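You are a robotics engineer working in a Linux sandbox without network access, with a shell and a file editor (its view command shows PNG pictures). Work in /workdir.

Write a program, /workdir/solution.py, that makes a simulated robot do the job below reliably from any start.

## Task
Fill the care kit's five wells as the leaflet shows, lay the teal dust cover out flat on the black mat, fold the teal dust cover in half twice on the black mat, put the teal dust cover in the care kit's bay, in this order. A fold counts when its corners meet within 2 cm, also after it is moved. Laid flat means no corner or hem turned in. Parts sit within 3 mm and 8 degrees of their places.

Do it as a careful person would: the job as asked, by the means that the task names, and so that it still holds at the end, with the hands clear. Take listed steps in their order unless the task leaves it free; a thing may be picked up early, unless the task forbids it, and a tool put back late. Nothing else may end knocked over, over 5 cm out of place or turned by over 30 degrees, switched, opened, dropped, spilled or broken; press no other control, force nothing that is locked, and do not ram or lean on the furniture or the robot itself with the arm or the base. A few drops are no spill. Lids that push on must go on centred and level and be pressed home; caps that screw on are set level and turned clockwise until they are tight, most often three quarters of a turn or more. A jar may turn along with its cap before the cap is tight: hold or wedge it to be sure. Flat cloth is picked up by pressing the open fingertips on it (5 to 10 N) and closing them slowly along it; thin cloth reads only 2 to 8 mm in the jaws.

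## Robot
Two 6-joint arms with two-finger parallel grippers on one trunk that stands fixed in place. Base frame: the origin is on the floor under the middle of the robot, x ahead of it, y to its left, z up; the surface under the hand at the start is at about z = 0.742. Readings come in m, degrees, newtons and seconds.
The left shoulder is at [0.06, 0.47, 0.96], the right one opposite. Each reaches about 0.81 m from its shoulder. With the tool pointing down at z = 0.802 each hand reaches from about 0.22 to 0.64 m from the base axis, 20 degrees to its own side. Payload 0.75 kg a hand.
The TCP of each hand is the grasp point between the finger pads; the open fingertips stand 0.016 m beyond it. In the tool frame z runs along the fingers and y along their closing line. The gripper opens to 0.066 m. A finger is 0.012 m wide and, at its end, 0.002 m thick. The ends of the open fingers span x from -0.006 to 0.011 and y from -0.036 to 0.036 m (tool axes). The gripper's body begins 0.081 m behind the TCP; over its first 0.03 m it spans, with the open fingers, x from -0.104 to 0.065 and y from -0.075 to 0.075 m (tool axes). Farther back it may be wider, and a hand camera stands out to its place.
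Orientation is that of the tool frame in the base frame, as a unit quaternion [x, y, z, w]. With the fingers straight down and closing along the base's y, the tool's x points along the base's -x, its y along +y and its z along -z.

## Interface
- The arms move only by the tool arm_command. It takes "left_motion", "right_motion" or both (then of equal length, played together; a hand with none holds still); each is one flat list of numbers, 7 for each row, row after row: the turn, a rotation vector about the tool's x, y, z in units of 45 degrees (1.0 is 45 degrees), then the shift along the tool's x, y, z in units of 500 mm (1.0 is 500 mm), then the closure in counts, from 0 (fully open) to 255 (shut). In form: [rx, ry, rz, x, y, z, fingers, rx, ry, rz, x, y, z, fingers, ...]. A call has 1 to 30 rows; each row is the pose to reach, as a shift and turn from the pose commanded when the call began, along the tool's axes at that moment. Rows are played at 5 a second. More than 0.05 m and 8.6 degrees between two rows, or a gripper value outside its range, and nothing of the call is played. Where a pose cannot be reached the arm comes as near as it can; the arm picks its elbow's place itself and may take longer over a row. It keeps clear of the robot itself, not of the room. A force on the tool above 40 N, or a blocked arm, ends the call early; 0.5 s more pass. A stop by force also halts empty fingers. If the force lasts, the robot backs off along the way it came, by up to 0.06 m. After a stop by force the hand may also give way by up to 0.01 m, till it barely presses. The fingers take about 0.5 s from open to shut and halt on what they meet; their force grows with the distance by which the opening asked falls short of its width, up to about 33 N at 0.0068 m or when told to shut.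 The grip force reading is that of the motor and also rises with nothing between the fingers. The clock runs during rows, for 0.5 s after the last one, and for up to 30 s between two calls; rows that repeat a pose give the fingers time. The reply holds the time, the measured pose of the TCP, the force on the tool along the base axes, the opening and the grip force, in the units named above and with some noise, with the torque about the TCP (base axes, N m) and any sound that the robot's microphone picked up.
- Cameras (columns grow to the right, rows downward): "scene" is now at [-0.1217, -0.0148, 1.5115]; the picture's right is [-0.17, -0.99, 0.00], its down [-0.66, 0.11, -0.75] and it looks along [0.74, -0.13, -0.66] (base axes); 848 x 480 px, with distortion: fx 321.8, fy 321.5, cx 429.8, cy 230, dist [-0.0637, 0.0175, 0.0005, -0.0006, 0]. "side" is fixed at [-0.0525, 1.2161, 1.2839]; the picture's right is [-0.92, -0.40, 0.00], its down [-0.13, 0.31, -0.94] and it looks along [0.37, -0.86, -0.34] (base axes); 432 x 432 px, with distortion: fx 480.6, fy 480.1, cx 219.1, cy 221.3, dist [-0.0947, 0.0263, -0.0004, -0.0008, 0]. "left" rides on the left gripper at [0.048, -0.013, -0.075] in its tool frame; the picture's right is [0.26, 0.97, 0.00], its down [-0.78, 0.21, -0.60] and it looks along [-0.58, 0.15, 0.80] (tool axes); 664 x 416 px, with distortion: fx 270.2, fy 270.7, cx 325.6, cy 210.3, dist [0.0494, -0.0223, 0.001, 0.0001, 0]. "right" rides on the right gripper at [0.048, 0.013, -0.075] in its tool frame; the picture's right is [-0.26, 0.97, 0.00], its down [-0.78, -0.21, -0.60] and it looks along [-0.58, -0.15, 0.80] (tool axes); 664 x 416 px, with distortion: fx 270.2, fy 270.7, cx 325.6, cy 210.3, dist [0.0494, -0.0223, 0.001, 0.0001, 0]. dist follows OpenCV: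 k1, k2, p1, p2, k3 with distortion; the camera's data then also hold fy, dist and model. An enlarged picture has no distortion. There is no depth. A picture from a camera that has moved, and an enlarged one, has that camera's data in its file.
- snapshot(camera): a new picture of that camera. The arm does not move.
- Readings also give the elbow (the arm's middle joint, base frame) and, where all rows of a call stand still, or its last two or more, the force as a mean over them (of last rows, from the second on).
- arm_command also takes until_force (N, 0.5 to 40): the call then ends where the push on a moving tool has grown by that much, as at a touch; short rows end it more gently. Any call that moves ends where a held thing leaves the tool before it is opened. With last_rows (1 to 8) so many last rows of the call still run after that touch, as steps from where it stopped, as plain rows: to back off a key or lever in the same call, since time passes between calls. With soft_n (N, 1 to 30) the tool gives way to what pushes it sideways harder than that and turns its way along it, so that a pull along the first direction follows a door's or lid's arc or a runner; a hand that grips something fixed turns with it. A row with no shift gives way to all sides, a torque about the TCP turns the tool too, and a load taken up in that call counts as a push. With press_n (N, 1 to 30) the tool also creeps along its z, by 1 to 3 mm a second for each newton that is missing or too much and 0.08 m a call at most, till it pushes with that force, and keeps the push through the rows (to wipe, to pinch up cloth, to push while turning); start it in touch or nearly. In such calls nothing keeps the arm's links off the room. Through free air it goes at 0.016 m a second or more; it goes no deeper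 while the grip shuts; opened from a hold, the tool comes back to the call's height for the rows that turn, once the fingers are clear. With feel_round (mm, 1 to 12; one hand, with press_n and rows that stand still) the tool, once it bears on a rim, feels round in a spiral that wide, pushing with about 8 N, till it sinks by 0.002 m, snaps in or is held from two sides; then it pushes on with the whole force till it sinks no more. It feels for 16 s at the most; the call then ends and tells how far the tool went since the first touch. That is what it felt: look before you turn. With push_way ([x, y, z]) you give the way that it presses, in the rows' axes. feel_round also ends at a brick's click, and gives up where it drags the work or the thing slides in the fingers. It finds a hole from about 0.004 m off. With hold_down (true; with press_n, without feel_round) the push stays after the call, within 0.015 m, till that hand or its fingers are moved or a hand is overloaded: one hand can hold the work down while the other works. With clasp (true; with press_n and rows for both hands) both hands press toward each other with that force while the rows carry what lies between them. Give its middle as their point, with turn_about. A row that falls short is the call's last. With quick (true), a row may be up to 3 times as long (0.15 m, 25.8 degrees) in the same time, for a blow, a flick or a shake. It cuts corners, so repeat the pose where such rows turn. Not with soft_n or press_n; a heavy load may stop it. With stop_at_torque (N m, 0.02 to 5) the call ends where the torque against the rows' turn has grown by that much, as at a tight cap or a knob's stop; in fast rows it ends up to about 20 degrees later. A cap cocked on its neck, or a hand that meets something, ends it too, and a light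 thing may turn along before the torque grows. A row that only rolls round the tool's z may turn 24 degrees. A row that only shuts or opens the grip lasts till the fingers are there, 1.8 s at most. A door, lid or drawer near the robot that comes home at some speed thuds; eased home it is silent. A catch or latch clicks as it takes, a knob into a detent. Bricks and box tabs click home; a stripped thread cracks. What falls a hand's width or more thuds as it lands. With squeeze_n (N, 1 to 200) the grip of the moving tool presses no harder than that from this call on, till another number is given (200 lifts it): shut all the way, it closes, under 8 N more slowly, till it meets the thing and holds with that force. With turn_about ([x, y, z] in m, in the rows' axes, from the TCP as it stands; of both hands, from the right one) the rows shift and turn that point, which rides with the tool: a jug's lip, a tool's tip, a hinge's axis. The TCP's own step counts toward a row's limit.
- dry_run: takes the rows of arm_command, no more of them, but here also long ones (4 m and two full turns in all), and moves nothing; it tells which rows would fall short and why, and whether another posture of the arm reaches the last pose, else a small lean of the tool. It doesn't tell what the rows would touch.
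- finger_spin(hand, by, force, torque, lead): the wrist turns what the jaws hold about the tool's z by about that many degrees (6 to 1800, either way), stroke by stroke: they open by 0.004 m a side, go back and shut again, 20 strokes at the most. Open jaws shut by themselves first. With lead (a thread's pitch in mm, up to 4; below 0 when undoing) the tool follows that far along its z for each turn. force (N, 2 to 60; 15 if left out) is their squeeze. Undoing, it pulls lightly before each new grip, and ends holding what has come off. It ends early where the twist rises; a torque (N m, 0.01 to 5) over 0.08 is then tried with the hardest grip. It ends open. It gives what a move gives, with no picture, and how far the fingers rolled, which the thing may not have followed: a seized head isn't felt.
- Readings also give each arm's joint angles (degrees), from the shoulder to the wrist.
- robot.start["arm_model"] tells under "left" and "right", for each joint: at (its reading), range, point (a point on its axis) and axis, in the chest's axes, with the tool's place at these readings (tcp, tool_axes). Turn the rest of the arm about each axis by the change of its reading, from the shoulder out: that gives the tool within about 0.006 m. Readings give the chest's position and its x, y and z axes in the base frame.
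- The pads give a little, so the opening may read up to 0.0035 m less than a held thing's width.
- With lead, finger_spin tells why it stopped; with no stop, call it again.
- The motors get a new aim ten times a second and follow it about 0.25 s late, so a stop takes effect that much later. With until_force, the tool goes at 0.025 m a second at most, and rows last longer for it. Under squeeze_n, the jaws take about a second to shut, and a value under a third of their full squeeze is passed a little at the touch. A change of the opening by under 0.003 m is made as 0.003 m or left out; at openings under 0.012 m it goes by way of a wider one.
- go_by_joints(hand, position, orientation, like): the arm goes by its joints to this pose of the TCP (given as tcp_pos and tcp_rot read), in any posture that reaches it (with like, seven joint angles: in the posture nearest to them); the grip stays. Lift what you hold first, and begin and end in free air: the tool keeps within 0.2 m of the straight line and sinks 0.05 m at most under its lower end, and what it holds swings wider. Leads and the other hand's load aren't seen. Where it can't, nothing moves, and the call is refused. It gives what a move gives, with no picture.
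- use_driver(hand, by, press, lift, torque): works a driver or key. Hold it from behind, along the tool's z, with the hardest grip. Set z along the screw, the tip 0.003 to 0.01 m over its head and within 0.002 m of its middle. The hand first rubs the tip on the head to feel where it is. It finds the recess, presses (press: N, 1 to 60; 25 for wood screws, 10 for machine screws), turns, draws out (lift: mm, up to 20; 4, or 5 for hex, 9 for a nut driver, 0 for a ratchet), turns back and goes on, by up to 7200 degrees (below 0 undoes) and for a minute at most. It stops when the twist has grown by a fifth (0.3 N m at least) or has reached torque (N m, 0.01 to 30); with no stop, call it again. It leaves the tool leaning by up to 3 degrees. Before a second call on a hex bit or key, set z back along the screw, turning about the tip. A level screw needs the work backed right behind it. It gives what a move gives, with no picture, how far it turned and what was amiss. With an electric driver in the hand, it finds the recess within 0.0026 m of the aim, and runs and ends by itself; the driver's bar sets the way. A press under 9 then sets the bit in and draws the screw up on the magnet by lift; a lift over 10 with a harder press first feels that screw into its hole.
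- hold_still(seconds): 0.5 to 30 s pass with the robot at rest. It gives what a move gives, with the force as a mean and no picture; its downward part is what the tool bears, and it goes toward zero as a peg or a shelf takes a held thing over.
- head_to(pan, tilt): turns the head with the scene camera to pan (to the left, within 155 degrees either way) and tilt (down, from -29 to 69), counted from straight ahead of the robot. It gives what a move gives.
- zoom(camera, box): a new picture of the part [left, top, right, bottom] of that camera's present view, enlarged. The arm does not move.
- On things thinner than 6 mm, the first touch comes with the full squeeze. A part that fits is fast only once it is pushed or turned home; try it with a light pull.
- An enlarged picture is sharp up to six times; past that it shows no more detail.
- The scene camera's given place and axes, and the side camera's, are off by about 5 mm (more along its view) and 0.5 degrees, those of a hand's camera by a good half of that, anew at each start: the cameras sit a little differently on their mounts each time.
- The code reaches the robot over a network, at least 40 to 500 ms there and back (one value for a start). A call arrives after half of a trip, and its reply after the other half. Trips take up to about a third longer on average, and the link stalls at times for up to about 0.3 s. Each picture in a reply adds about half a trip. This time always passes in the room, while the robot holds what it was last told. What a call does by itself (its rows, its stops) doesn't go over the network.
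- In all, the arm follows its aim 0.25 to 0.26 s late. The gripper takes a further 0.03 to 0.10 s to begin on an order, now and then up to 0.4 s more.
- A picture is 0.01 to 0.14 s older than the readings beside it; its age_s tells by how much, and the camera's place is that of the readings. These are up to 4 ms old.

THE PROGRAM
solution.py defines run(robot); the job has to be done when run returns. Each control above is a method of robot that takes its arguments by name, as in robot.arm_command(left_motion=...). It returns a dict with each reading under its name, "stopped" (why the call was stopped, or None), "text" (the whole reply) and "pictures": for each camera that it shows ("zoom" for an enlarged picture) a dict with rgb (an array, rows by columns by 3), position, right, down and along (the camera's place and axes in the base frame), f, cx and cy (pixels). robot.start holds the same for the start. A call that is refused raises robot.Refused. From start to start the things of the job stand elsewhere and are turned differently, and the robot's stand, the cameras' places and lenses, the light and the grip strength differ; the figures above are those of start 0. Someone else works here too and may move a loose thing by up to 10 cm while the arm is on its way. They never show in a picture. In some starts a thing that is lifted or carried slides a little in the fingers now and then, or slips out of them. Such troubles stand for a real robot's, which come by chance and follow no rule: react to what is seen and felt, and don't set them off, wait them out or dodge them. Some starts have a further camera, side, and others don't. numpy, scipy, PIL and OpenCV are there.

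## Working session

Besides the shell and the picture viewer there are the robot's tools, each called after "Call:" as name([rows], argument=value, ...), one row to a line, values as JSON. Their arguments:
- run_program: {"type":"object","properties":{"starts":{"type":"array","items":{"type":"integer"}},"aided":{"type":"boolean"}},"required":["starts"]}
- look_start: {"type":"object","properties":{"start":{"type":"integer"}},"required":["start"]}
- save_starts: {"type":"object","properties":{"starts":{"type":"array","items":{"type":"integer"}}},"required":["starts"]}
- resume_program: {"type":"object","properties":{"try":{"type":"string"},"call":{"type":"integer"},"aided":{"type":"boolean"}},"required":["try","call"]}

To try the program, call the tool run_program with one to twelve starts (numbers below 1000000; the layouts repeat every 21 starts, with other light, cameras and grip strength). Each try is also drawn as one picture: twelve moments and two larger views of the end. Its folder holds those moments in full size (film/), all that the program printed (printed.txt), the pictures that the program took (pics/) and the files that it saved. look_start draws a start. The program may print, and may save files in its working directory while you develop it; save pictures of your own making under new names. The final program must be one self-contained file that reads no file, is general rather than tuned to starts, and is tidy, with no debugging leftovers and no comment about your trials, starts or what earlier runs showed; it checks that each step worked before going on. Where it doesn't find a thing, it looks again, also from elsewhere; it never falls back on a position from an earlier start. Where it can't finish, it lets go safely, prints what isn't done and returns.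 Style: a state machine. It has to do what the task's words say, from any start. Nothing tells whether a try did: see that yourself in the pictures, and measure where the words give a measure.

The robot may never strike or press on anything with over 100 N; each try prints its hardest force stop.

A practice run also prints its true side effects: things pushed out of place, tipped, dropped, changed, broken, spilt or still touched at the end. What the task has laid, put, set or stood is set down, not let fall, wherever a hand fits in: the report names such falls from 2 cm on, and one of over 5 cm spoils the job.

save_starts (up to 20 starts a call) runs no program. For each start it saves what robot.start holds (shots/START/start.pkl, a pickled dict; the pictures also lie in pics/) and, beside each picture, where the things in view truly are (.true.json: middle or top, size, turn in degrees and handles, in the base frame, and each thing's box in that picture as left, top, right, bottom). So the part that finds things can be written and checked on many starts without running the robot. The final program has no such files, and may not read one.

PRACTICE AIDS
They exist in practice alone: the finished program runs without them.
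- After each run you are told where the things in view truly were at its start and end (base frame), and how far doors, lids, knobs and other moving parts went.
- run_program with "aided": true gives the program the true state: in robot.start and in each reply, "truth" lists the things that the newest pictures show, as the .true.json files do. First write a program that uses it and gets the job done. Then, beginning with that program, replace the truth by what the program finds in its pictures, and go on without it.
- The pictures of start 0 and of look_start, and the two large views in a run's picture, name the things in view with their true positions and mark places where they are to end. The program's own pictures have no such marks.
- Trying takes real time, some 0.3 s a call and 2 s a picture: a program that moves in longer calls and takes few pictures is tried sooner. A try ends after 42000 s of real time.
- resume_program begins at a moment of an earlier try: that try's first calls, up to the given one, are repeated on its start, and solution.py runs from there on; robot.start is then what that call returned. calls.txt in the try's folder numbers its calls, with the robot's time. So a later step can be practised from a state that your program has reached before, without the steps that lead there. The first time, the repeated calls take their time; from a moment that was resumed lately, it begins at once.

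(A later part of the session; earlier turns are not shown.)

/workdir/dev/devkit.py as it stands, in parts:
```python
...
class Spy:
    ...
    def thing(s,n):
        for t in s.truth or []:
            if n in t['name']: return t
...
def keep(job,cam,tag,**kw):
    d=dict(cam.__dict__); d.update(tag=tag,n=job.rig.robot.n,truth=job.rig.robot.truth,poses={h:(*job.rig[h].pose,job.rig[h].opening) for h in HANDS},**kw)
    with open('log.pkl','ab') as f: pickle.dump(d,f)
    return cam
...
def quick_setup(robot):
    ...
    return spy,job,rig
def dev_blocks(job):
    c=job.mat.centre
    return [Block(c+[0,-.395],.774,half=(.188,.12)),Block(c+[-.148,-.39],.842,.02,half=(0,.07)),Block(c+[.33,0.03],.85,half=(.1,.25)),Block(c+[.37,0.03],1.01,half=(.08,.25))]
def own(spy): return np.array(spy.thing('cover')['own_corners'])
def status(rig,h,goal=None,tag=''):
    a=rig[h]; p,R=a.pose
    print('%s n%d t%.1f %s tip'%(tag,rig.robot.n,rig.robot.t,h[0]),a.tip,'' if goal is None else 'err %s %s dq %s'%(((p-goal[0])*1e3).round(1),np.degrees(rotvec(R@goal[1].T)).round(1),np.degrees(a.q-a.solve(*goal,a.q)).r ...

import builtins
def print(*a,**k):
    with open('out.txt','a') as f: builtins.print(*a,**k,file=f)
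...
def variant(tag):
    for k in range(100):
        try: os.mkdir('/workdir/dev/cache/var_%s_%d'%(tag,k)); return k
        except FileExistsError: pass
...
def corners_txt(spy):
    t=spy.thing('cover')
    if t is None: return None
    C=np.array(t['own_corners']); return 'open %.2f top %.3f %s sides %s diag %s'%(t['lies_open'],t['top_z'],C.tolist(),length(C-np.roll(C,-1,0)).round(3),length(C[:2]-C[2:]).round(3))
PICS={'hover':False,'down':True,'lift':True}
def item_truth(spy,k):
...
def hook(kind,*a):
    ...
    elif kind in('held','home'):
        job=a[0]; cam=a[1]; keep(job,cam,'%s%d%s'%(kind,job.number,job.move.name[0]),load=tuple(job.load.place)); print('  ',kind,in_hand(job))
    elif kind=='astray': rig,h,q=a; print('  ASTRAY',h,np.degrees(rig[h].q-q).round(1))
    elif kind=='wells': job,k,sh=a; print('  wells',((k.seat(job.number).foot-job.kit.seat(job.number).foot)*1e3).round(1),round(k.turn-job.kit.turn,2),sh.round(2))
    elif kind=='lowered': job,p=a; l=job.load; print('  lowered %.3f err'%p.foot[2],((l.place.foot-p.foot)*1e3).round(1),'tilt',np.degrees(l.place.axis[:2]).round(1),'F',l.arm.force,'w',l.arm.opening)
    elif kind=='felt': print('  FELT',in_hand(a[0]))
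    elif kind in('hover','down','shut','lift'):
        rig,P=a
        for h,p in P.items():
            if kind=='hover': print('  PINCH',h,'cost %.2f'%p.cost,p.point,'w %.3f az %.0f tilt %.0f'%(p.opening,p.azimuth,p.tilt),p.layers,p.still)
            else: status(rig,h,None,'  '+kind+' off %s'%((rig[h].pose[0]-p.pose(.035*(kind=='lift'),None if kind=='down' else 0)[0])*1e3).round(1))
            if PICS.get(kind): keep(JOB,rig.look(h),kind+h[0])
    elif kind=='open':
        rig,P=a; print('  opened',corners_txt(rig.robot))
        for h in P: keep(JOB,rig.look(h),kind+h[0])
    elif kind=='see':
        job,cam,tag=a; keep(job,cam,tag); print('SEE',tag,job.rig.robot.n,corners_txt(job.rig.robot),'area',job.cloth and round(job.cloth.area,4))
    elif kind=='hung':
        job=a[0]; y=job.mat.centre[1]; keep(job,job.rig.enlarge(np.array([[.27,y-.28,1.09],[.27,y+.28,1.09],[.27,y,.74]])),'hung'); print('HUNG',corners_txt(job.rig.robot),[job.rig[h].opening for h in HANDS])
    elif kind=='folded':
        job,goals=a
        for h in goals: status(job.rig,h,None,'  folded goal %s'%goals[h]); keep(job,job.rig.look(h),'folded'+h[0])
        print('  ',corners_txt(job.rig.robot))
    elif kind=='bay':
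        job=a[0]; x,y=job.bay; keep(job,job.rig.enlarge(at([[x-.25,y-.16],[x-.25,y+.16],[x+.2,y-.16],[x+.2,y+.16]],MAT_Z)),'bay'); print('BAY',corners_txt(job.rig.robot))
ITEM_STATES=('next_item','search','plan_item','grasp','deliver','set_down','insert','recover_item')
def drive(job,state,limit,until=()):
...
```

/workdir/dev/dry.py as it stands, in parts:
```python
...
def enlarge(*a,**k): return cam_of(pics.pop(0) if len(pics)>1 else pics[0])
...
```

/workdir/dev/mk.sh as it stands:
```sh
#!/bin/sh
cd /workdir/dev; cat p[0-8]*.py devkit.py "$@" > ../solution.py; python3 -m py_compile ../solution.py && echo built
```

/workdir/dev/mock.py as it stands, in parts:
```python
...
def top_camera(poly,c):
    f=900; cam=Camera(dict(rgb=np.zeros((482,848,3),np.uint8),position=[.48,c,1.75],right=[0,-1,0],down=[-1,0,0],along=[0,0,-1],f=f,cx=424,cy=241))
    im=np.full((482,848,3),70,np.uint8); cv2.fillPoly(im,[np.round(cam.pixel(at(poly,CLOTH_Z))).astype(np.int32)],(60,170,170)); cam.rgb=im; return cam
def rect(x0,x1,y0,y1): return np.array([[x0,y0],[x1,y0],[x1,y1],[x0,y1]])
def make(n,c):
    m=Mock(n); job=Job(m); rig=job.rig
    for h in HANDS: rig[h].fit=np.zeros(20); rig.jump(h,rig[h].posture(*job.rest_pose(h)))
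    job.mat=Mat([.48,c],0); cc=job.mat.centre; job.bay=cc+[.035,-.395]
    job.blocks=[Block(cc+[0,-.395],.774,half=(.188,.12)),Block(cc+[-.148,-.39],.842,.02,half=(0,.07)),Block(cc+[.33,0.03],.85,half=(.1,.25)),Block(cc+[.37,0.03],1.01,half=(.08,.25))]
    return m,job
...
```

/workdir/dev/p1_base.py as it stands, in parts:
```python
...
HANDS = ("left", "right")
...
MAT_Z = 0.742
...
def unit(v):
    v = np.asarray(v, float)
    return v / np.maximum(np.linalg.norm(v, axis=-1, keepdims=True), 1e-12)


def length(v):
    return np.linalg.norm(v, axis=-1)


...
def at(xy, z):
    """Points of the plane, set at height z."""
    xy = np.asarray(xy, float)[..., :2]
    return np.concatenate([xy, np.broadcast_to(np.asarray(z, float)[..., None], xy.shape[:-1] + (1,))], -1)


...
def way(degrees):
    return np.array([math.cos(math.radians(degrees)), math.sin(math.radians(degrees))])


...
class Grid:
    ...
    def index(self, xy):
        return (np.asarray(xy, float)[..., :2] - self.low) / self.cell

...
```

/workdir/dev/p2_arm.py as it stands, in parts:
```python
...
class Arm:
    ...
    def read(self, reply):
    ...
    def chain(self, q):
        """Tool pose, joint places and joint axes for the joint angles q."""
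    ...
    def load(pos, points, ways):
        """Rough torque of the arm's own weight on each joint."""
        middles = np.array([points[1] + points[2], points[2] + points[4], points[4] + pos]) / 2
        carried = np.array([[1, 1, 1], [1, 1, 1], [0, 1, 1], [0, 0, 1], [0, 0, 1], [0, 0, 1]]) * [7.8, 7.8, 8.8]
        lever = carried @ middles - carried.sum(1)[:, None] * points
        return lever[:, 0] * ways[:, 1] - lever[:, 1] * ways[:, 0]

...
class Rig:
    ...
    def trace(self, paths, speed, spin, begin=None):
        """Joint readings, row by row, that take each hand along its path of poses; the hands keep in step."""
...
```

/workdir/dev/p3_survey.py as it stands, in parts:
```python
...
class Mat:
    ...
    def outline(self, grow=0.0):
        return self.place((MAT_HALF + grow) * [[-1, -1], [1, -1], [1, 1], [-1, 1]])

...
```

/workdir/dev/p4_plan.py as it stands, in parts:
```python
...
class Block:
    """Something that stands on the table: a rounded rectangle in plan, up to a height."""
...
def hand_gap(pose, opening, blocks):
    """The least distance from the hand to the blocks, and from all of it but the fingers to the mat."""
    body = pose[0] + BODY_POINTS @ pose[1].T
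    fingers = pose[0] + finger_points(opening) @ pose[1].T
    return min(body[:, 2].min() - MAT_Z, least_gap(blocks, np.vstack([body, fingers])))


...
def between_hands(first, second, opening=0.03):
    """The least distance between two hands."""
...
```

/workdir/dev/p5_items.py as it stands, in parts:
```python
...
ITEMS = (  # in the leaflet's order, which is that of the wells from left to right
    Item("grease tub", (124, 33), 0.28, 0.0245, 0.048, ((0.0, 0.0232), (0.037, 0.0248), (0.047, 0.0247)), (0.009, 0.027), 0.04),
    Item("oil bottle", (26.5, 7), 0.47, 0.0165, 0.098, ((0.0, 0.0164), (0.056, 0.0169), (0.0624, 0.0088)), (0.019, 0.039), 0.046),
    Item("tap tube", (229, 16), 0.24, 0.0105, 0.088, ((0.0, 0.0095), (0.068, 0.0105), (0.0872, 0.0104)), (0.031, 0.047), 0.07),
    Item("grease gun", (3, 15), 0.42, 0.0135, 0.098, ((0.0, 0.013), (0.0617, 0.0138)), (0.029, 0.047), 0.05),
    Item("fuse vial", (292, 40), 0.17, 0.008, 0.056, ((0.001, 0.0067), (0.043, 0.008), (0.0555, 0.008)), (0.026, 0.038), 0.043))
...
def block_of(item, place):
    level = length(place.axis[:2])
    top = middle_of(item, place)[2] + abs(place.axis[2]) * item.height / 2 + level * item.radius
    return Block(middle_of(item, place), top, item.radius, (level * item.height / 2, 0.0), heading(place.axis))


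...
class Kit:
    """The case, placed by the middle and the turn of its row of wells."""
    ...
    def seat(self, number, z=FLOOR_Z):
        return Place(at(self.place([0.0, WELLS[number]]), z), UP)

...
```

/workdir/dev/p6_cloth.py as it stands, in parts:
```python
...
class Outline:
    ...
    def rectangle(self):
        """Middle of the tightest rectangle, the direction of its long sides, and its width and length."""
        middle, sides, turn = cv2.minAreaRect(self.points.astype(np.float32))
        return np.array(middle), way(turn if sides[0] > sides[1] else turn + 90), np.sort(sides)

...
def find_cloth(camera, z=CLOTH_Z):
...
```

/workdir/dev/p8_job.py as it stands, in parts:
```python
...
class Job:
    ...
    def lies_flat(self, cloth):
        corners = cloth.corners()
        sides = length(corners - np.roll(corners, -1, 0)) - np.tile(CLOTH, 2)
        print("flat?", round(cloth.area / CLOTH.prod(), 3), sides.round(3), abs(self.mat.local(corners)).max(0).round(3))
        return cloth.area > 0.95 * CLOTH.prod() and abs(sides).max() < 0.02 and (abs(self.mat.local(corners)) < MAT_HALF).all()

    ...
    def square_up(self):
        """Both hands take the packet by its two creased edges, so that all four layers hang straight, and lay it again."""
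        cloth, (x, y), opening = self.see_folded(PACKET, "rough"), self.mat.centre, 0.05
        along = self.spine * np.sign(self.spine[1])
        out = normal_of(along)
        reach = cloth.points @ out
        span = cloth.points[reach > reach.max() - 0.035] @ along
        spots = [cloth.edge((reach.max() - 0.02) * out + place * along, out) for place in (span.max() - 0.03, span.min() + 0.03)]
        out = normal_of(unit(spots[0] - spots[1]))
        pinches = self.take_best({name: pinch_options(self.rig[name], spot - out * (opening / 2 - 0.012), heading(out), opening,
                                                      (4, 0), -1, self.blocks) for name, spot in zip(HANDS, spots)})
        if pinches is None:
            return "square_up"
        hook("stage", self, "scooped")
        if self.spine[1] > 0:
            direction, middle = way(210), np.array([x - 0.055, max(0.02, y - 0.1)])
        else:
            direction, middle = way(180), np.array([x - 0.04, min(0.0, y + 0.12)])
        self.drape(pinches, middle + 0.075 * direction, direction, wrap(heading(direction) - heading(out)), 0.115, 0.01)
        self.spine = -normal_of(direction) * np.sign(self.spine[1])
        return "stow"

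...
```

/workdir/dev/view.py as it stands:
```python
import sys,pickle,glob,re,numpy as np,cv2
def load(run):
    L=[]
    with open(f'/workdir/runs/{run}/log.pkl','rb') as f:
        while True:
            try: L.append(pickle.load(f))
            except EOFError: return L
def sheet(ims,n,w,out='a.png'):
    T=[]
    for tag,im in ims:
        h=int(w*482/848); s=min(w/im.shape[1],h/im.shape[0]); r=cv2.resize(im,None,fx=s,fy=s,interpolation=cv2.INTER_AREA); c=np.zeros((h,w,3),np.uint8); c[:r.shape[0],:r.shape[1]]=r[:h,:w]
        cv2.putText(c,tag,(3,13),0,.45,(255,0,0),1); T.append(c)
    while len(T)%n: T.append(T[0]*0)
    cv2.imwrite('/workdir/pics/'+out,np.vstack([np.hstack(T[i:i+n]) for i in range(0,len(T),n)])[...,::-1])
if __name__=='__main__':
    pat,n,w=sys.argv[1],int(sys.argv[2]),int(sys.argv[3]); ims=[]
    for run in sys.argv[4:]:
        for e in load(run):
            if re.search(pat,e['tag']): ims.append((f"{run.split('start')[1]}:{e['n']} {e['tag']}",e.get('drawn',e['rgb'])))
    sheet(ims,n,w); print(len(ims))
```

```bash
cd /workdir/dev; cat mock.py; cat off.py; cat exp15.py; sed -n 145,238p p5_items.py
```

```text
# kinematic stand-in for the robot, to catch errors and reach problems offline
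from off import *
import traceback
def hook(*a): pass
import off; off.hook=hook
class Mock:
    class Refused(Exception): pass
    def __init__(s,n):
        s.start=pickle.load(open(f'/workdir/shots/{n}/start.pkl','rb')); s.A={h:Arm(h,s.start) for h in HANDS}; s.t=0; s.n=0
        s.q={h:s.A[h].q.copy() for h in HANDS}; s.aim={h:s.q[h].copy() for h in HANDS}; s.w={h:.066 for h in HANDS}; s.held=.002; s.trace=[]
        for a in s.A.values(): a.fit=np.zeros(20)
    def reply(s):
        r=dict(stopped=None,t=s.t); s.n+=1
        for h in HANDS:
            r[h+'_joint angles']=np.insert(np.degrees(s.q[h]),2,0); r[h+'_tcp_pos']=s.A[h].chain(s.q[h])[0]; r[h+'_width']=s.w[h]; r[h+'_wrist_force']=[0,0,0]; r[h+'_gripper_force']=0
        return r
    def step(s,h,aim):
        s.aim[h]=aim; sag,trail=s.A[h].play(aim); s.q[h]=np.clip(s.q[h],aim+sag-trail,aim+sag+trail)
    def ik(s,h,pos,R,q):
        a=s.A[h]; q=q.copy()
        for _ in range(30):
            p,ax,pts,ways=a.chain(q); e=np.r_[pos-p,rotvec(R@ax.T)]
            if abs(e).max()<1e-7: return q
            q+=np.linalg.solve(a.jacobian(p,pts,ways).T@a.jacobian(p,pts,ways)+1e-9*np.eye(6),a.jacobian(p,pts,ways).T@e)
        raise RuntimeError('ik')
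    def arm_command(s,left_motion=None,right_motion=None,**k):
        M={h:np.reshape(m,(-1,7)) for h,m in(('left',left_motion),('right',right_motion)) if m is not None}
        base={h:s.A[h].chain(s.aim[h])[:2] for h in M}; n=len(next(iter(M.values()))); assert n<=30 and all(len(m)==n for m in M.values())
        for i in range(n):
            for h,m in M.items():
                p,R=base[h]; P=p+R@m[i,3:6]*.5; Q=R@rot(np.radians(m[i,:3]*45)); p0,R0=s.A[h].chain(s.aim[h])[:2]
                assert length(P-p0)<=.05 and np.degrees(length(rotvec(R0.T@Q)))<=8.6 and 0<=m[i,6]<=255
                s.step(h,s.ik(h,P,Q,s.aim[h])); s.w[h]=max(.066*(1-m[i,6]/255),s.held)
            s.trace.append({h:s.q[h].copy() for h in HANDS})
        s.t+=.2*n+.8; return s.reply()
    def go_by_joints(s,hand,position,orientation,like):
        s.step(hand,np.radians(np.array(like)[JOINTS])); s.t+=2; return s.reply()
    def hold_still(s,seconds): s.t+=seconds; return s.reply()
def top_camera(poly,c):
    f=900; cam=Camera(dict(rgb=np.zeros((482,848,3),np.uint8),position=[.48,c,1.75],right=[0,-1,0],down=[-1,0,0],along=[0,0,-1],f=f,cx=424,cy=241))
    im=np.full((482,848,3),70,np.uint8); cv2.fillPoly(im,[np.round(cam.pixel(at(poly,CLOTH_Z))).astype(np.int32)],(60,170,170)); cam.rgb=im; return cam
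def rect(x0,x1,y0,y1): return np.array([[x0,y0],[x1,y0],[x1,y1],[x0,y1]])
def make(n,c):
    m=Mock(n); job=Job(m); rig=job.rig
    for h in HANDS: rig[h].fit=np.zeros(20); rig.jump(h,rig[h].posture(*job.rest_pose(h)))
    job.mat=Mat([.48,c],0); cc=job.mat.centre; job.bay=cc+[.035,-.395]
    job.blocks=[Block(cc+[0,-.395],.774,half=(.188,.12)),Block(cc+[-.148,-.39],.842,.02,half=(0,.07)),Block(cc+[.33,0.03],.85,half=(.1,.25)),Block(cc+[.37,0.03],1.01,half=(.08,.25))]
    return m,job
if __name__=='__main__':
  for style in ('across','perp'):
   off.PARAMS.update(style=style,closing='rows' if style=='across' else 'shift')
   for c in (.12,.07,-.08,-.18):
    m,job=make(0,c); y=c-.015*np.sign(c)+.005; S={}
    def see(tag):
        if tag=='inspect': S['k']=S.get('k',0)+1
        k=S['k']
        if tag=='inspect' and k==1: P=np.array([[.35,c+.03],[.35,c-.03],[.5,c-.07],[.6,c],[.45,c+.04]])
        elif tag=='inspect' and k==2: P=np.array([[.58,c+.26],[.35,c+.1],[.4,c+.02],[.35,c-.08],[.58,c-.22]]); P=np.array([[.58,c+.26],[.35,c-.085],[.58,c-.22]]) if style=='across' else np.array([[.58,c+.26],[.35,c+.125],[.58,c-.22]])
        elif tag=='inspect': P=rect(.305,.605,y-.21,y+.21)
        elif tag[:4]=='tail':
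            d=job.direction; S['t']=S.get('t',0)+1
            if tag=='tail': S['tail']=job.rig[job.holder].tip[:2]-d*(.33 if S['t']==1 else .44)
            t=S['tail']; P=np.array([t,t+d*.1+normal_of(d)*.07,t+d*.25,t+d*.1-normal_of(d)*.07])
        elif tag=='fold1': P=rect(.305,.455,y-.21,y+.21)
        else: P=rect(.305,.455,*sorted([y,y-.21*np.sign(c)]))
        job.cloth=find_cloth(top_camera(P,c)); return job.cloth
    job.see_cloth=see; state='inspect'; seq=[]
    try:
        while state:
            k0=len(m.trace); s0=state; state=getattr(job,state)()
            g=min([hand_gap(m.A[h].chain(r[h])[:2],.03,job.blocks[1:]) for r in m.trace[k0::3] for h in HANDS]+[1]); b=min([between_hands(*[m.A[h].chain(r[h])[:2] for h in HANDS]) for r in m.trace[k0::3]]+[1])
            seq.append('%s(%.0f g%.0f b%.0f)'%(s0,m.t,g*1e3,b*1e3))
    except Exception: traceback.print_exc(limit=-4)
    print(style,c,*seq)
# offline helpers: loads the program's parts and logged pictures
import glob,sys,pickle
for fn in sorted(glob.glob('/workdir/dev/p[0-8]*.py')): exec(compile(open(fn).read(),fn,'exec'))
np.set_printoptions(precision=4,suppress=True,linewidth=200)
from view import load,sheet
def cam_of(e):
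    c=Camera.__new__(Camera); c.__dict__.update({k:v for k,v in e.items() if k in('rgb','pos','axes','focal','centre','lens','size','mount','q','opening')}); return c
def tr(e,n='cover'):
    for t in e['truth'] or []:
        if n in t['name']: return t
def mark(im,cam,xy,col,r=3,z=None):
    for p in np.atleast_2d(xy):
        u=cam.pixel(p if len(p)==3 else at(p,z or CLOTH_Z)); cv2.circle(im,(int(round(u[0])),int(round(u[1]))),r,col,-1 if r<3 else 1)
def run(robot):
    spy,job,rig=quick_setup(robot); t0=spy.t
    drive(job,'next_item',t0+380,('inspect',))
    if len(job.packed)==5: drive(job,'inspect',spy.t+230,('fold_once',))
    points = ring_points(item.rings, place)
    hull = cv2.convexHull(camera.pixel(points).astype(np.float32))
    slack = margin * camera.focal[0] / length(points.mean(0) - camera.pos)
    near = [outline for outline in patches(colour_mask(camera, item.hue, item.saturation))
            if cv2.pointPolygonTest(hull, tuple(outline.mean(0).tolist()), True) > -slack]
    return Sighting(camera, np.vstack(near)) if near else None


class Kit:
    """The case, placed by the middle and the turn of its row of wells."""

    def __init__(self, centre, turn):
        self.centre, self.turn = np.array(centre, float), turn
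        self.axes = np.array([way(turn), way(turn + 90)])
        self.bay = self.place([0.1865, 0.0])
        self.block = Block(self.place([0.1535, 0.0]), RIM_Z, half=(0.188, 0.12), turn=turn)

    def place(self, local):
        return self.centre + np.asarray(local, float) @ self.axes

    def seat(self, number, z=FLOOR_Z):
        return Place(at(self.place([0.0, WELLS[number]]), z), UP)

    def edges(self, outer):
        """Points on the edges of the wells, or also on the insert's far edge and right end; and the way to the yellow."""
        points = [[0.0, along] + radius * COMPASS for along, radius in zip(WELLS, WELL_RADII)]
        ways = [COMPASS] * len(WELLS)
        if outer:
            points += [np.linspace(*ends, len(COMPASS)) for ends in (([0.0347, -0.108], [0.0347, 0.1]), ([-0.01, -0.1149], [0.03, -0.1149]))]
            ways += [np.tile(inward, (len(COMPASS), 1)) for inward in ([-1.0, 0.0], [0.0, 1.0])]
        return at(self.place(np.vstack(points)), WELL_Z), at(np.vstack(ways) @ self.axes, 0.0)


def find_kit(camera, on_table):
    """The kit, roughly, from the outline of its yellow insert; or None."""
    parts = [camera.ground(outline, WELL_Z)[:, :2] for outline in patches(colour_mask(camera, (48, 12), 0.6))]
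    parts = sorted((part for part in parts if on_table(part.mean(0))), key=len, reverse=True)
    for count in range(min(len(parts), 9), 0, -1):
        centre, size, turn = cv2.minAreaRect(np.vstack(parts[:count]).astype(np.float32))
        if abs(max(size) - 0.227) < 0.012 and abs(min(size) - 0.064) < 0.012:
            return Kit(centre - np.array([0.004, -0.002]), wrap(turn + 90 * (size[0] > size[1]), 180))
    return None


def fit_kit(camera, kit, screens):
    """The kit's place from the edges that these sets of points do not hide: (kit, share of each edge that fits)."""
    light = cv2.GaussianBlur(camera.rgb.astype(np.float32), (0, 0), 0.6)
    yellow = light[..., :2].min(2) - light[..., 2]
    from_head = not hasattr(camera, "mount")
    hidden = (np.zeros(yellow.shape) if from_head else finger_shade(camera, 0.002)).astype(np.uint8)
    for screen in screens:
        cv2.fillConvexPoly(hidden, cv2.convexHull(np.clip(camera.pixel(screen), -2000, 2000).astype(np.int32)), 1)
    yellow[hidden > 0] = np.nan

    def misfit(x):
        points, outward = Kit(kit.centre + x[:2], kit.turn + x[2]).edges(from_head)
        return np.r_[((edges - points[shown]) * outward[shown]).sum(1), x[2] * 0.001]

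    x = np.zeros(3)
    for reach in (0.007, 0.003):
        points, outward = Kit(kit.centre + x[:2], kit.turn + x[2]).edges(from_head)
        steps = np.arange(-reach, reach + 0.0001, 0.0002)
        profiles = sample(yellow, camera.pixel(points[:, None] + steps[:, None] * outward[:, None]))
        peaks = np.nan_to_num(profiles).max(1)
        level = 0.66 * np.maximum(peaks, max(0.55 * np.percentile(peaks, 90), 50))[:, None]
        rises = (np.nan_to_num(profiles[:, :-1], nan=255) < level) & (np.nan_to_num(profiles[:, 1:]) >= level)
        shown = rises.any(1)
        if shown.sum() < 8:
            return kit, np.zeros(len(WELLS))
        crossing = np.where(rises, abs(steps[:-1]), 1).argmin(1)
        edges = (points + (steps[crossing, None] + 0.0001) * outward)[shown]
        x = least_squares(misfit, x, loss="cauchy", f_scale=reach / 8, x_scale=[0.001, 0.001, 1]).x
    shown[shown] = abs(misfit(x)[:-1]) < 0.001
    return Kit(kit.centre + x[:2], kit.turn + x[2]), shown.reshape(-1, len(COMPASS)).mean(1)


def find_leaflet(camera, mat):
    """Blocks for the leaflet that leans back behind the mat, from its white foot; none if it does not show."""
    grid = Grid(mat.centre + [0.16, -0.35], mat.centre + [0.33, 0.5], 0.003)
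    plan = grid.view(camera, TABLE_Z).astype(float) + 1
    tint, bright = plan[..., 2] / plan[..., 0], plan.mean(2) > 0.6 * np.percentile(plan.mean(2), 90)
    parts, count = ndimage.label(bright & (tint > 1.1 * np.percentile(tint[bright], 15)))
    white = parts == 1 + np.argmax(np.bincount(parts.ravel(), minlength=2)[1:])
    columns = np.flatnonzero(white.any(0))
    if len(columns) < 80:
        return []
    front = grid.place(np.c_[white.argmax(0)[columns], columns])
    turn = -math.degrees(math.atan(np.median((front[30:, 0] - front[:-30, 0]) / (front[30:, 1] - front[:-30, 1]))))
    local = front @ np.array([way(turn), way(turn + 90)]).T
    foot = local[local[:, 0] < np.median(local[:, 0]) + 0.01]
    middle = np.median(foot[:, 0]) * way(turn) + (foot[:, 1].min() + foot[:, 1].max()) / 2 * way(turn + 90)
    return [Block(middle + way(turn) * (0.2 + back) / 2, TABLE_Z + height, half=((0.2 - back) / 2, 0.215), turn=turn)
            for back, height in ((-0.004, 0.06), (0.022, 0.14), (0.06, 0.27))]
```

```bash
cd /workdir/dev; cat > mock23.py <<'E'
from mock import *
def hook(kind,*a):
    if kind=='hover':
        for h,p in a[1].items(): print('    PINCH',h,'cost %.2f'%p.cost,p.point,'az %.0f tilt %.0f'%(p.azimuth,p.tilt))
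off.hook=hook
for c in (.12,.07,-.08,-.18):
    m,job=make(0,c); job.kit=Kit([.3285,c-.395],0); s=np.sign(c); print('=====',c); y=np.clip(.11*s,c-.015,c+.015)
    def see(tag):
        if tag=='flat': P=rect(.31,.61,c-.22,c+.22)
        elif tag=='strip': P=rect(.335,.49,y-.22,y+.22)
        elif tag=='rough': P=rect(.335,.49,*sorted([y,y-s*.22]))
        else:
            phi,mid=(30,[.425,max(.02,c-.1)]) if s>0 else (0,[.44,min(0,c+.12)])
            P=rect(-.08,.075,-.11,.11)@np.array([way(phi),way(phi+90)])+mid
        job.cloth=find_cloth(top_camera(P,c)); return job.cloth
    job.see_cloth=see; see('flat'); state='fold_once'
    while state:
        try:
            k0=len(m.trace); s0=state; state=getattr(job,state)()
            g=min([hand_gap(m.A[h].chain(r[h])[:2],.03,job.blocks[1:]) for r in m.trace[k0::2] for h in HANDS]+[1]); b=min([between_hands(*[m.A[h].chain(r[h])[:2] for h in HANDS]) for r in m.trace[k0::2]]+[1])
            print('  ',s0,'t%.0f gap %.0f between %.0f q5 %.2f q6 %.2f'%(m.t,g*1e3,b*1e3,min(abs(r[h][4]) for r in m.trace[k0:] for h in HANDS),max(abs(r[h][5]) for r in m.trace[k0:] for h in HANDS)))
        except Exception: traceback.print_exc(limit=-4); break
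E
python3 mock23.py
```

```text
===== 0.12
    PINCH left cost 0.77 [0.4587 0.3264] az -90 tilt 0
    PINCH right cost 0.33 [ 0.4588 -0.089 ] az 90 tilt 0
   fold_once t30 gap 20 between 100 q5 0.53 q6 1.27
    PINCH left cost 2.28 [0.3428 0.3008] az 90 tilt 0
   fold_twice t61 gap 31 between 100 q5 0.44 q6 2.25
    PINCH left cost 1.46 [0.3453 0.0799] az 270 tilt 28
    PINCH right cost 0.37 [ 0.3453 -0.0827] az 90 tilt 10
   square_up t94 gap -7 between 29 q5 0.21 q6 1.58
    PINCH right cost 2.03 [0.3776 0.0944] az 30 tilt 34
   stow t140 gap 23 between 32 q5 0.49 q6 2.35
===== 0.07
    PINCH left cost 0.64 [0.4587 0.2764] az -90 tilt 0
    PINCH right cost 0.40 [ 0.4588 -0.139 ] az 90 tilt 0
   fold_once t29 gap 44 between 100 q5 0.55 q6 1.22
    PINCH left cost 2.42 [0.3428 0.2754] az 90 tilt 0
   fold_twice t60 gap 61 between 100 q5 0.47 q6 2.32
    PINCH left cost 0.83 [0.3453 0.0545] az 270 tilt 20
    PINCH right cost 0.87 [ 0.3453 -0.107 ] az 90 tilt 20
   square_up t94 gap 11 between 26 q5 0.36 q6 1.80
    PINCH right cost 2.10 [0.3776 0.0952] az 30 tilt 34
   stow t139 gap 23 between 29 q5 0.70 q6 2.21
===== -0.08
    PINCH left cost 0.38 [0.4587 0.1264] az -90 tilt 0
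    PINCH right cost 0.67 [ 0.4588 -0.289 ] az 90 tilt 0
   fold_once t29 gap 15 between 100 q5 0.54 q6 1.24
    PINCH right cost 2.52 [ 0.3428 -0.2877] az -90 tilt 10
   fold_twice t60 gap 13 between 100 q5 0.63 q6 2.55
    PINCH left cost 0.86 [0.3453 0.0947] az 270 tilt 20
    PINCH right cost 0.83 [ 0.3453 -0.0668] az 90 tilt 20
   square_up t93 gap 48 between 26 q5 0.37 q6 1.09
    PINCH right cost 0.32 [ 0.4366 -0.0909] az -0 tilt 0
   stow t138 gap 70 between 30 q5 0.65 q6 1.58
===== -0.18
    PINCH left cost 0.59 [0.4587 0.0264] az -90 tilt 10
    PINCH right cost 0.96 [ 0.4588 -0.389 ] az 90 tilt 0
   fold_once t30 gap 44 between 100 q5 0.48 q6 1.37
    PINCH right cost 1.95 [ 0.3428 -0.3575] az -90 tilt 0
   fold_twice t61 gap 15 between 100 q5 0.37 q6 2.06
    PINCH left cost 0.81 [0.3453 0.0249] az 270 tilt 20
    PINCH right cost 0.90 [ 0.3453 -0.1377] az 90 tilt 20
   square_up t94 gap 48 between 27 q5 0.33 q6 1.28
    PINCH right cost 0.25 [ 0.4366 -0.1507] az -0 tilt 0
   stow t138 gap 69 between 31 q5 0.61 q6 1.85
```

```bash
cd /workdir/dev; cat >> mock23.py <<'E'
    if c==.12:
        for k,r in enumerate(m.trace):
            for h in HANDS:
                p=m.A[h].chain(r[h])[:2]; g=[hand_gap(p,.03,[b]) for b in job.blocks[1:]]
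                if min(g)<.012 or abs(r[h][4])<.3: print(k,h,p[0],np.round(g,3),r[h][4].round(2))
E
sed -i 's/for c in (.12,.07,-.08,-.18):/for c in eval(sys.argv[1]) if len(sys.argv)>1 else (.12,.07,-.08,-.18):/' mock23.py; python3 mock23.py "[.12]"; grep -n "^WELLS\|^ITEMS" -A1 p5_items.py
```

```text
===== 0.12
    PINCH left cost 0.77 [0.4587 0.3264] az -90 tilt 0
    PINCH right cost 0.33 [ 0.4588 -0.089 ] az 90 tilt 0
   fold_once t30 gap 20 between 100 q5 0.53 q6 1.27
    PINCH left cost 2.28 [0.3428 0.3008] az 90 tilt 0
   fold_twice t61 gap 31 between 100 q5 0.44 q6 2.25
    PINCH left cost 1.46 [0.3453 0.0799] az 270 tilt 28
    PINCH right cost 0.37 [ 0.3453 -0.0827] az 90 tilt 10
   square_up t94 gap -7 between 29 q5 0.21 q6 1.58
    PINCH right cost 2.03 [0.3776 0.0944] az 30 tilt 34
   stow t140 gap 23 between 32 q5 0.49 q6 2.35
311 left [0.3543 0.0802 0.8173] [0.095 0.095 0.095] 0.29
312 left [0.3432 0.0738 0.8085] [0.086 0.086 0.086] 0.27
313 left [0.3331 0.068  0.7984] [0.076 0.076 0.076] 0.25
314 left [0.3243 0.0629 0.7866] [0.064 0.064 0.064] 0.23
315 left [0.3146 0.0576 0.7756] [0.054 0.054 0.054] 0.21
315 right [ 0.3995 -0.0899  0.7751] [0.011 0.078 0.078] 0.77
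316 left [0.3114 0.0559 0.7756] [0.054 0.054 0.054] 0.21
316 right [ 0.3964 -0.0917  0.7753] [0.008 0.078 0.078] 0.76
317 left [0.3083 0.0544 0.7755] [0.054 0.054 0.054] 0.22
317 right [ 0.3934 -0.0935  0.7754] [0.004 0.078 0.078] 0.75
318 left [0.3051 0.0528 0.7755] [0.054 0.054 0.054] 0.22
318 right [ 0.3903 -0.0953  0.7756] [0.001 0.078 0.078] 0.74
319 left [0.3021 0.0508 0.7758] [0.054 0.054 0.054] 0.23
319 right [ 0.3872 -0.097   0.7757] [-0.002  0.078  0.078] 0.73
320 left [0.2991 0.0488 0.7761] [0.054 0.054 0.054] 0.23
320 right [ 0.3841 -0.0988  0.7759] [-0.003  0.078  0.078] 0.73
321 left [0.2961 0.0471 0.7763] [0.054 0.054 0.054] 0.23
321 right [ 0.3811 -0.1006  0.776 ] [-0.004  0.078  0.078] 0.72
322 left [0.293  0.0452 0.7765] [0.054 0.054 0.054] 0.24
322 right [ 0.378  -0.1024  0.7762] [-0.007  0.079  0.079] 0.71
323 left [0.2909 0.0441 0.7915] [0.069 0.069 0.069] 0.27
323 right [ 0.3759 -0.1035  0.7912] [0.008 0.094 0.094] 0.74
9:ITEMS = (  # in the leaflet's order, which is that of the wells from left to right
10-    Item("grease tub", (124, 33), 0.28, 0.0245, 0.048, ((0.0, 0.0232), (0.037, 0.0248), (0.047, 0.0247)), (0.009, 0.027), 0.04),
--
16:WELLS = np.array([0.0874, 0.0352, -0.0078, -0.0488, -0.091])  # along the insert, from its middle
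17-WELL_RADII = np.array([0.0252, 0.0173, 0.0114, 0.0144, 0.0088])
```

```bash
cd /workdir/dev; python3 - <<'E'
import re
s=open('devkit.py').read()
a=s.index('def dev_blocks'); b=s.index('def own(')
s=s[:a]+'''def dev_blocks(job):
    c=job.mat.centre; job.kit=Kit([.3285,c[1]-.395],0)
    return [job.kit.block]+[block_of(ITEMS[k],job.kit.seat(k)) for k in range(5)]+[Block(c+[.33,0.03],.85,half=(.1,.25)),Block(c+[.37,0.03],1.01,half=(.08,.25))]
def gaps(job,tag):
    t=job.rig.robot.thing('cover')
    if t is None: return print(tag,'no truth')
    C=np.array(t['own_corners']); D=length(C[:,None]-C[None]); P=length(C[:,None,:2]-C[None,:,:2])
    print('G %-9s n%d t%.0f top %.3f rel %s max %.0f plan %.0f sides %s w %s'%(tag,job.rig.robot.n,job.rig.robot.t,t['top_z'],np.round((C-np.r_[C[:,:2].mean(0),MAT_Z])*1e3).astype(int).tolist(),D.max()*1e3,P.max()*1e3,np.round(length(C-np.roll(C,-1,0))*1e3).astype(int),[round(job.rig[h].opening*1e3,1) for h in HANDS]))
'''+s[b:]
s=s.replace("""print('SEE',tag,job.rig.robot.n,corners_txt(job.rig.robot),'area',job.cloth and round(job.cloth.area,4))""","""print('SEE',tag,job.rig.robot.n,corners_txt(job.rig.robot),'area',job.cloth and round(job.cloth.area,4))
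        if tag in('strip','rough','packet'): gaps(job,tag); print('   rect',job.cloth.rectangle())
    elif kind=='stage': gaps(a[0],a[1])
    elif kind=='ridge':
        job=a[0]; c=job.mat.centre; keep(job,job.rig.enlarge(at(job.mat.outline(0.0),MAT_Z)),'ridge'); gaps(job,'ridge')
    elif kind=='hanging':
        job=a[0]; m=(job.rig['left'].tip+job.rig['right'].tip)/2; d=job.rig['left'].tip-m; d=d+unit(d)*.04; keep(job,job.rig.enlarge(np.array([m+d+[0,0,.02],m-d+[0,0,.02],m+d+[-.02,0,-.19],m-d+[-.02,0,-.19]])),'hanging'); gaps(job,'hanging')""")
s=s.replace("job=a[0]; x,y=job.bay;","job=a[0]; x,y=job.kit.bay;").replace("print('BAY',corners_txt(job.rig.robot))","print('BAY',corners_txt(job.rig.robot)); gaps(job,'bay')")
s=s.replace("""rig,P=a
        for h,p in P.items():
            if kind=='hover'""","""rig,P=a
        for h,p in P.items():
            if kind=='hover'""")
s=s.replace("PICS={'hover':False,'down':True,'lift':True}","PICS={'hover':False,'down':False,'lift':True}")
open('devkit.py','w').write(s)
s=open('mock.py').read()
s=s.replace("job.blocks=[Block(cc+[0,-.395],.774,half=(.188,.12)),Block(cc+[-.148,-.39],.842,.02,half=(0,.07)),","job.kit=Kit([.3285,c-.395],0); job.blocks=[job.kit.block]+[block_of(ITEMS[k],job.kit.seat(k)) for k in range(5)]+[")
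open('mock.py','w').write(s)
s=open('p8_job.py').read()
s=s.replace("np.array([x - 0.055, max(0.02, y - 0.1)])","np.array([x - 0.05, max(0.02, y - 0.1)])")
open('p8_job.py','w').write(s)
E
cat > exp23.py <<'E'
def run(robot):
    global F1_BIAS,F1_OPEN
    spy,job,rig=quick_setup(robot); job.blocks=dev_blocks(job); V=variant('e23')
    F1_BIAS,F1_OPEN=[(0.004,.065),(0.004,.052),(0.0,.052)][V%3]; print('VARIANT',F1_BIAS,F1_OPEN,job.mat.centre)
    drive(job,'inspect',spy.t+300,('fold_once',))
    if job.lies_flat(job.cloth): drive(job,'fold_once',spy.t+210,('recover','inspect'))
E
python3 mock23.py "[.12]" | head; ./mk.sh exp23.py; python3 - <<'E'
import json,glob
for s in range(21):
    for fn in glob.glob(f'/workdir/shots/{s}/**/*scene*.true.json',recursive=True):
        d=json.load(open(fn)); d=d if isinstance(d,list) else d.get('things',d.get('truth'))
        print(s,[t['top'][1] for t in d if t['name']=='black mat'],end='; ')
E
ls /workdir/runs | grep 012
```

```text
===== 0.12
    PINCH left cost 0.77 [0.4587 0.3264] az -90 tilt 0
    PINCH right cost 0.33 [ 0.4588 -0.089 ] az 90 tilt 0
   fold_once t30 gap 35 between 100 q5 0.53 q6 1.27
    PINCH left cost 2.28 [0.3428 0.3008] az 90 tilt 0
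   fold_twice t61 gap 62 between 100 q5 0.44 q6 2.25
    PINCH left cost 1.46 [0.3453 0.0799] az 270 tilt 28
    PINCH right cost 0.37 [ 0.3453 -0.0827] az 90 tilt 10
   square_up t94 gap 14 between 29 q5 0.21 q6 1.58
    PINCH right cost 2.03 [0.3776 0.0944] az 30 tilt 34
built
0 [0.12]; 1 [0.07]; 2 [-0.18]; 3 [-0.08]; 4 [-0.08]; 5 [-0.08]; 6 [0.12]; 7 [-0.08]; 8 [0.12]; 9 [0.12]; 10 [-0.08]; 11 [-0.08]; 12 [-0.08]; 13 [0.12]; 14 [-0.08]; 15 [0.12]; 16 [-0.08]; 17 [0.12]; 18 [-0.08]; 19 [0.12]; 20 [-0.08]; 012_start0
012_start1
012_start12
012_start2
012_start3
012_start5
012_start6
012_start9
```

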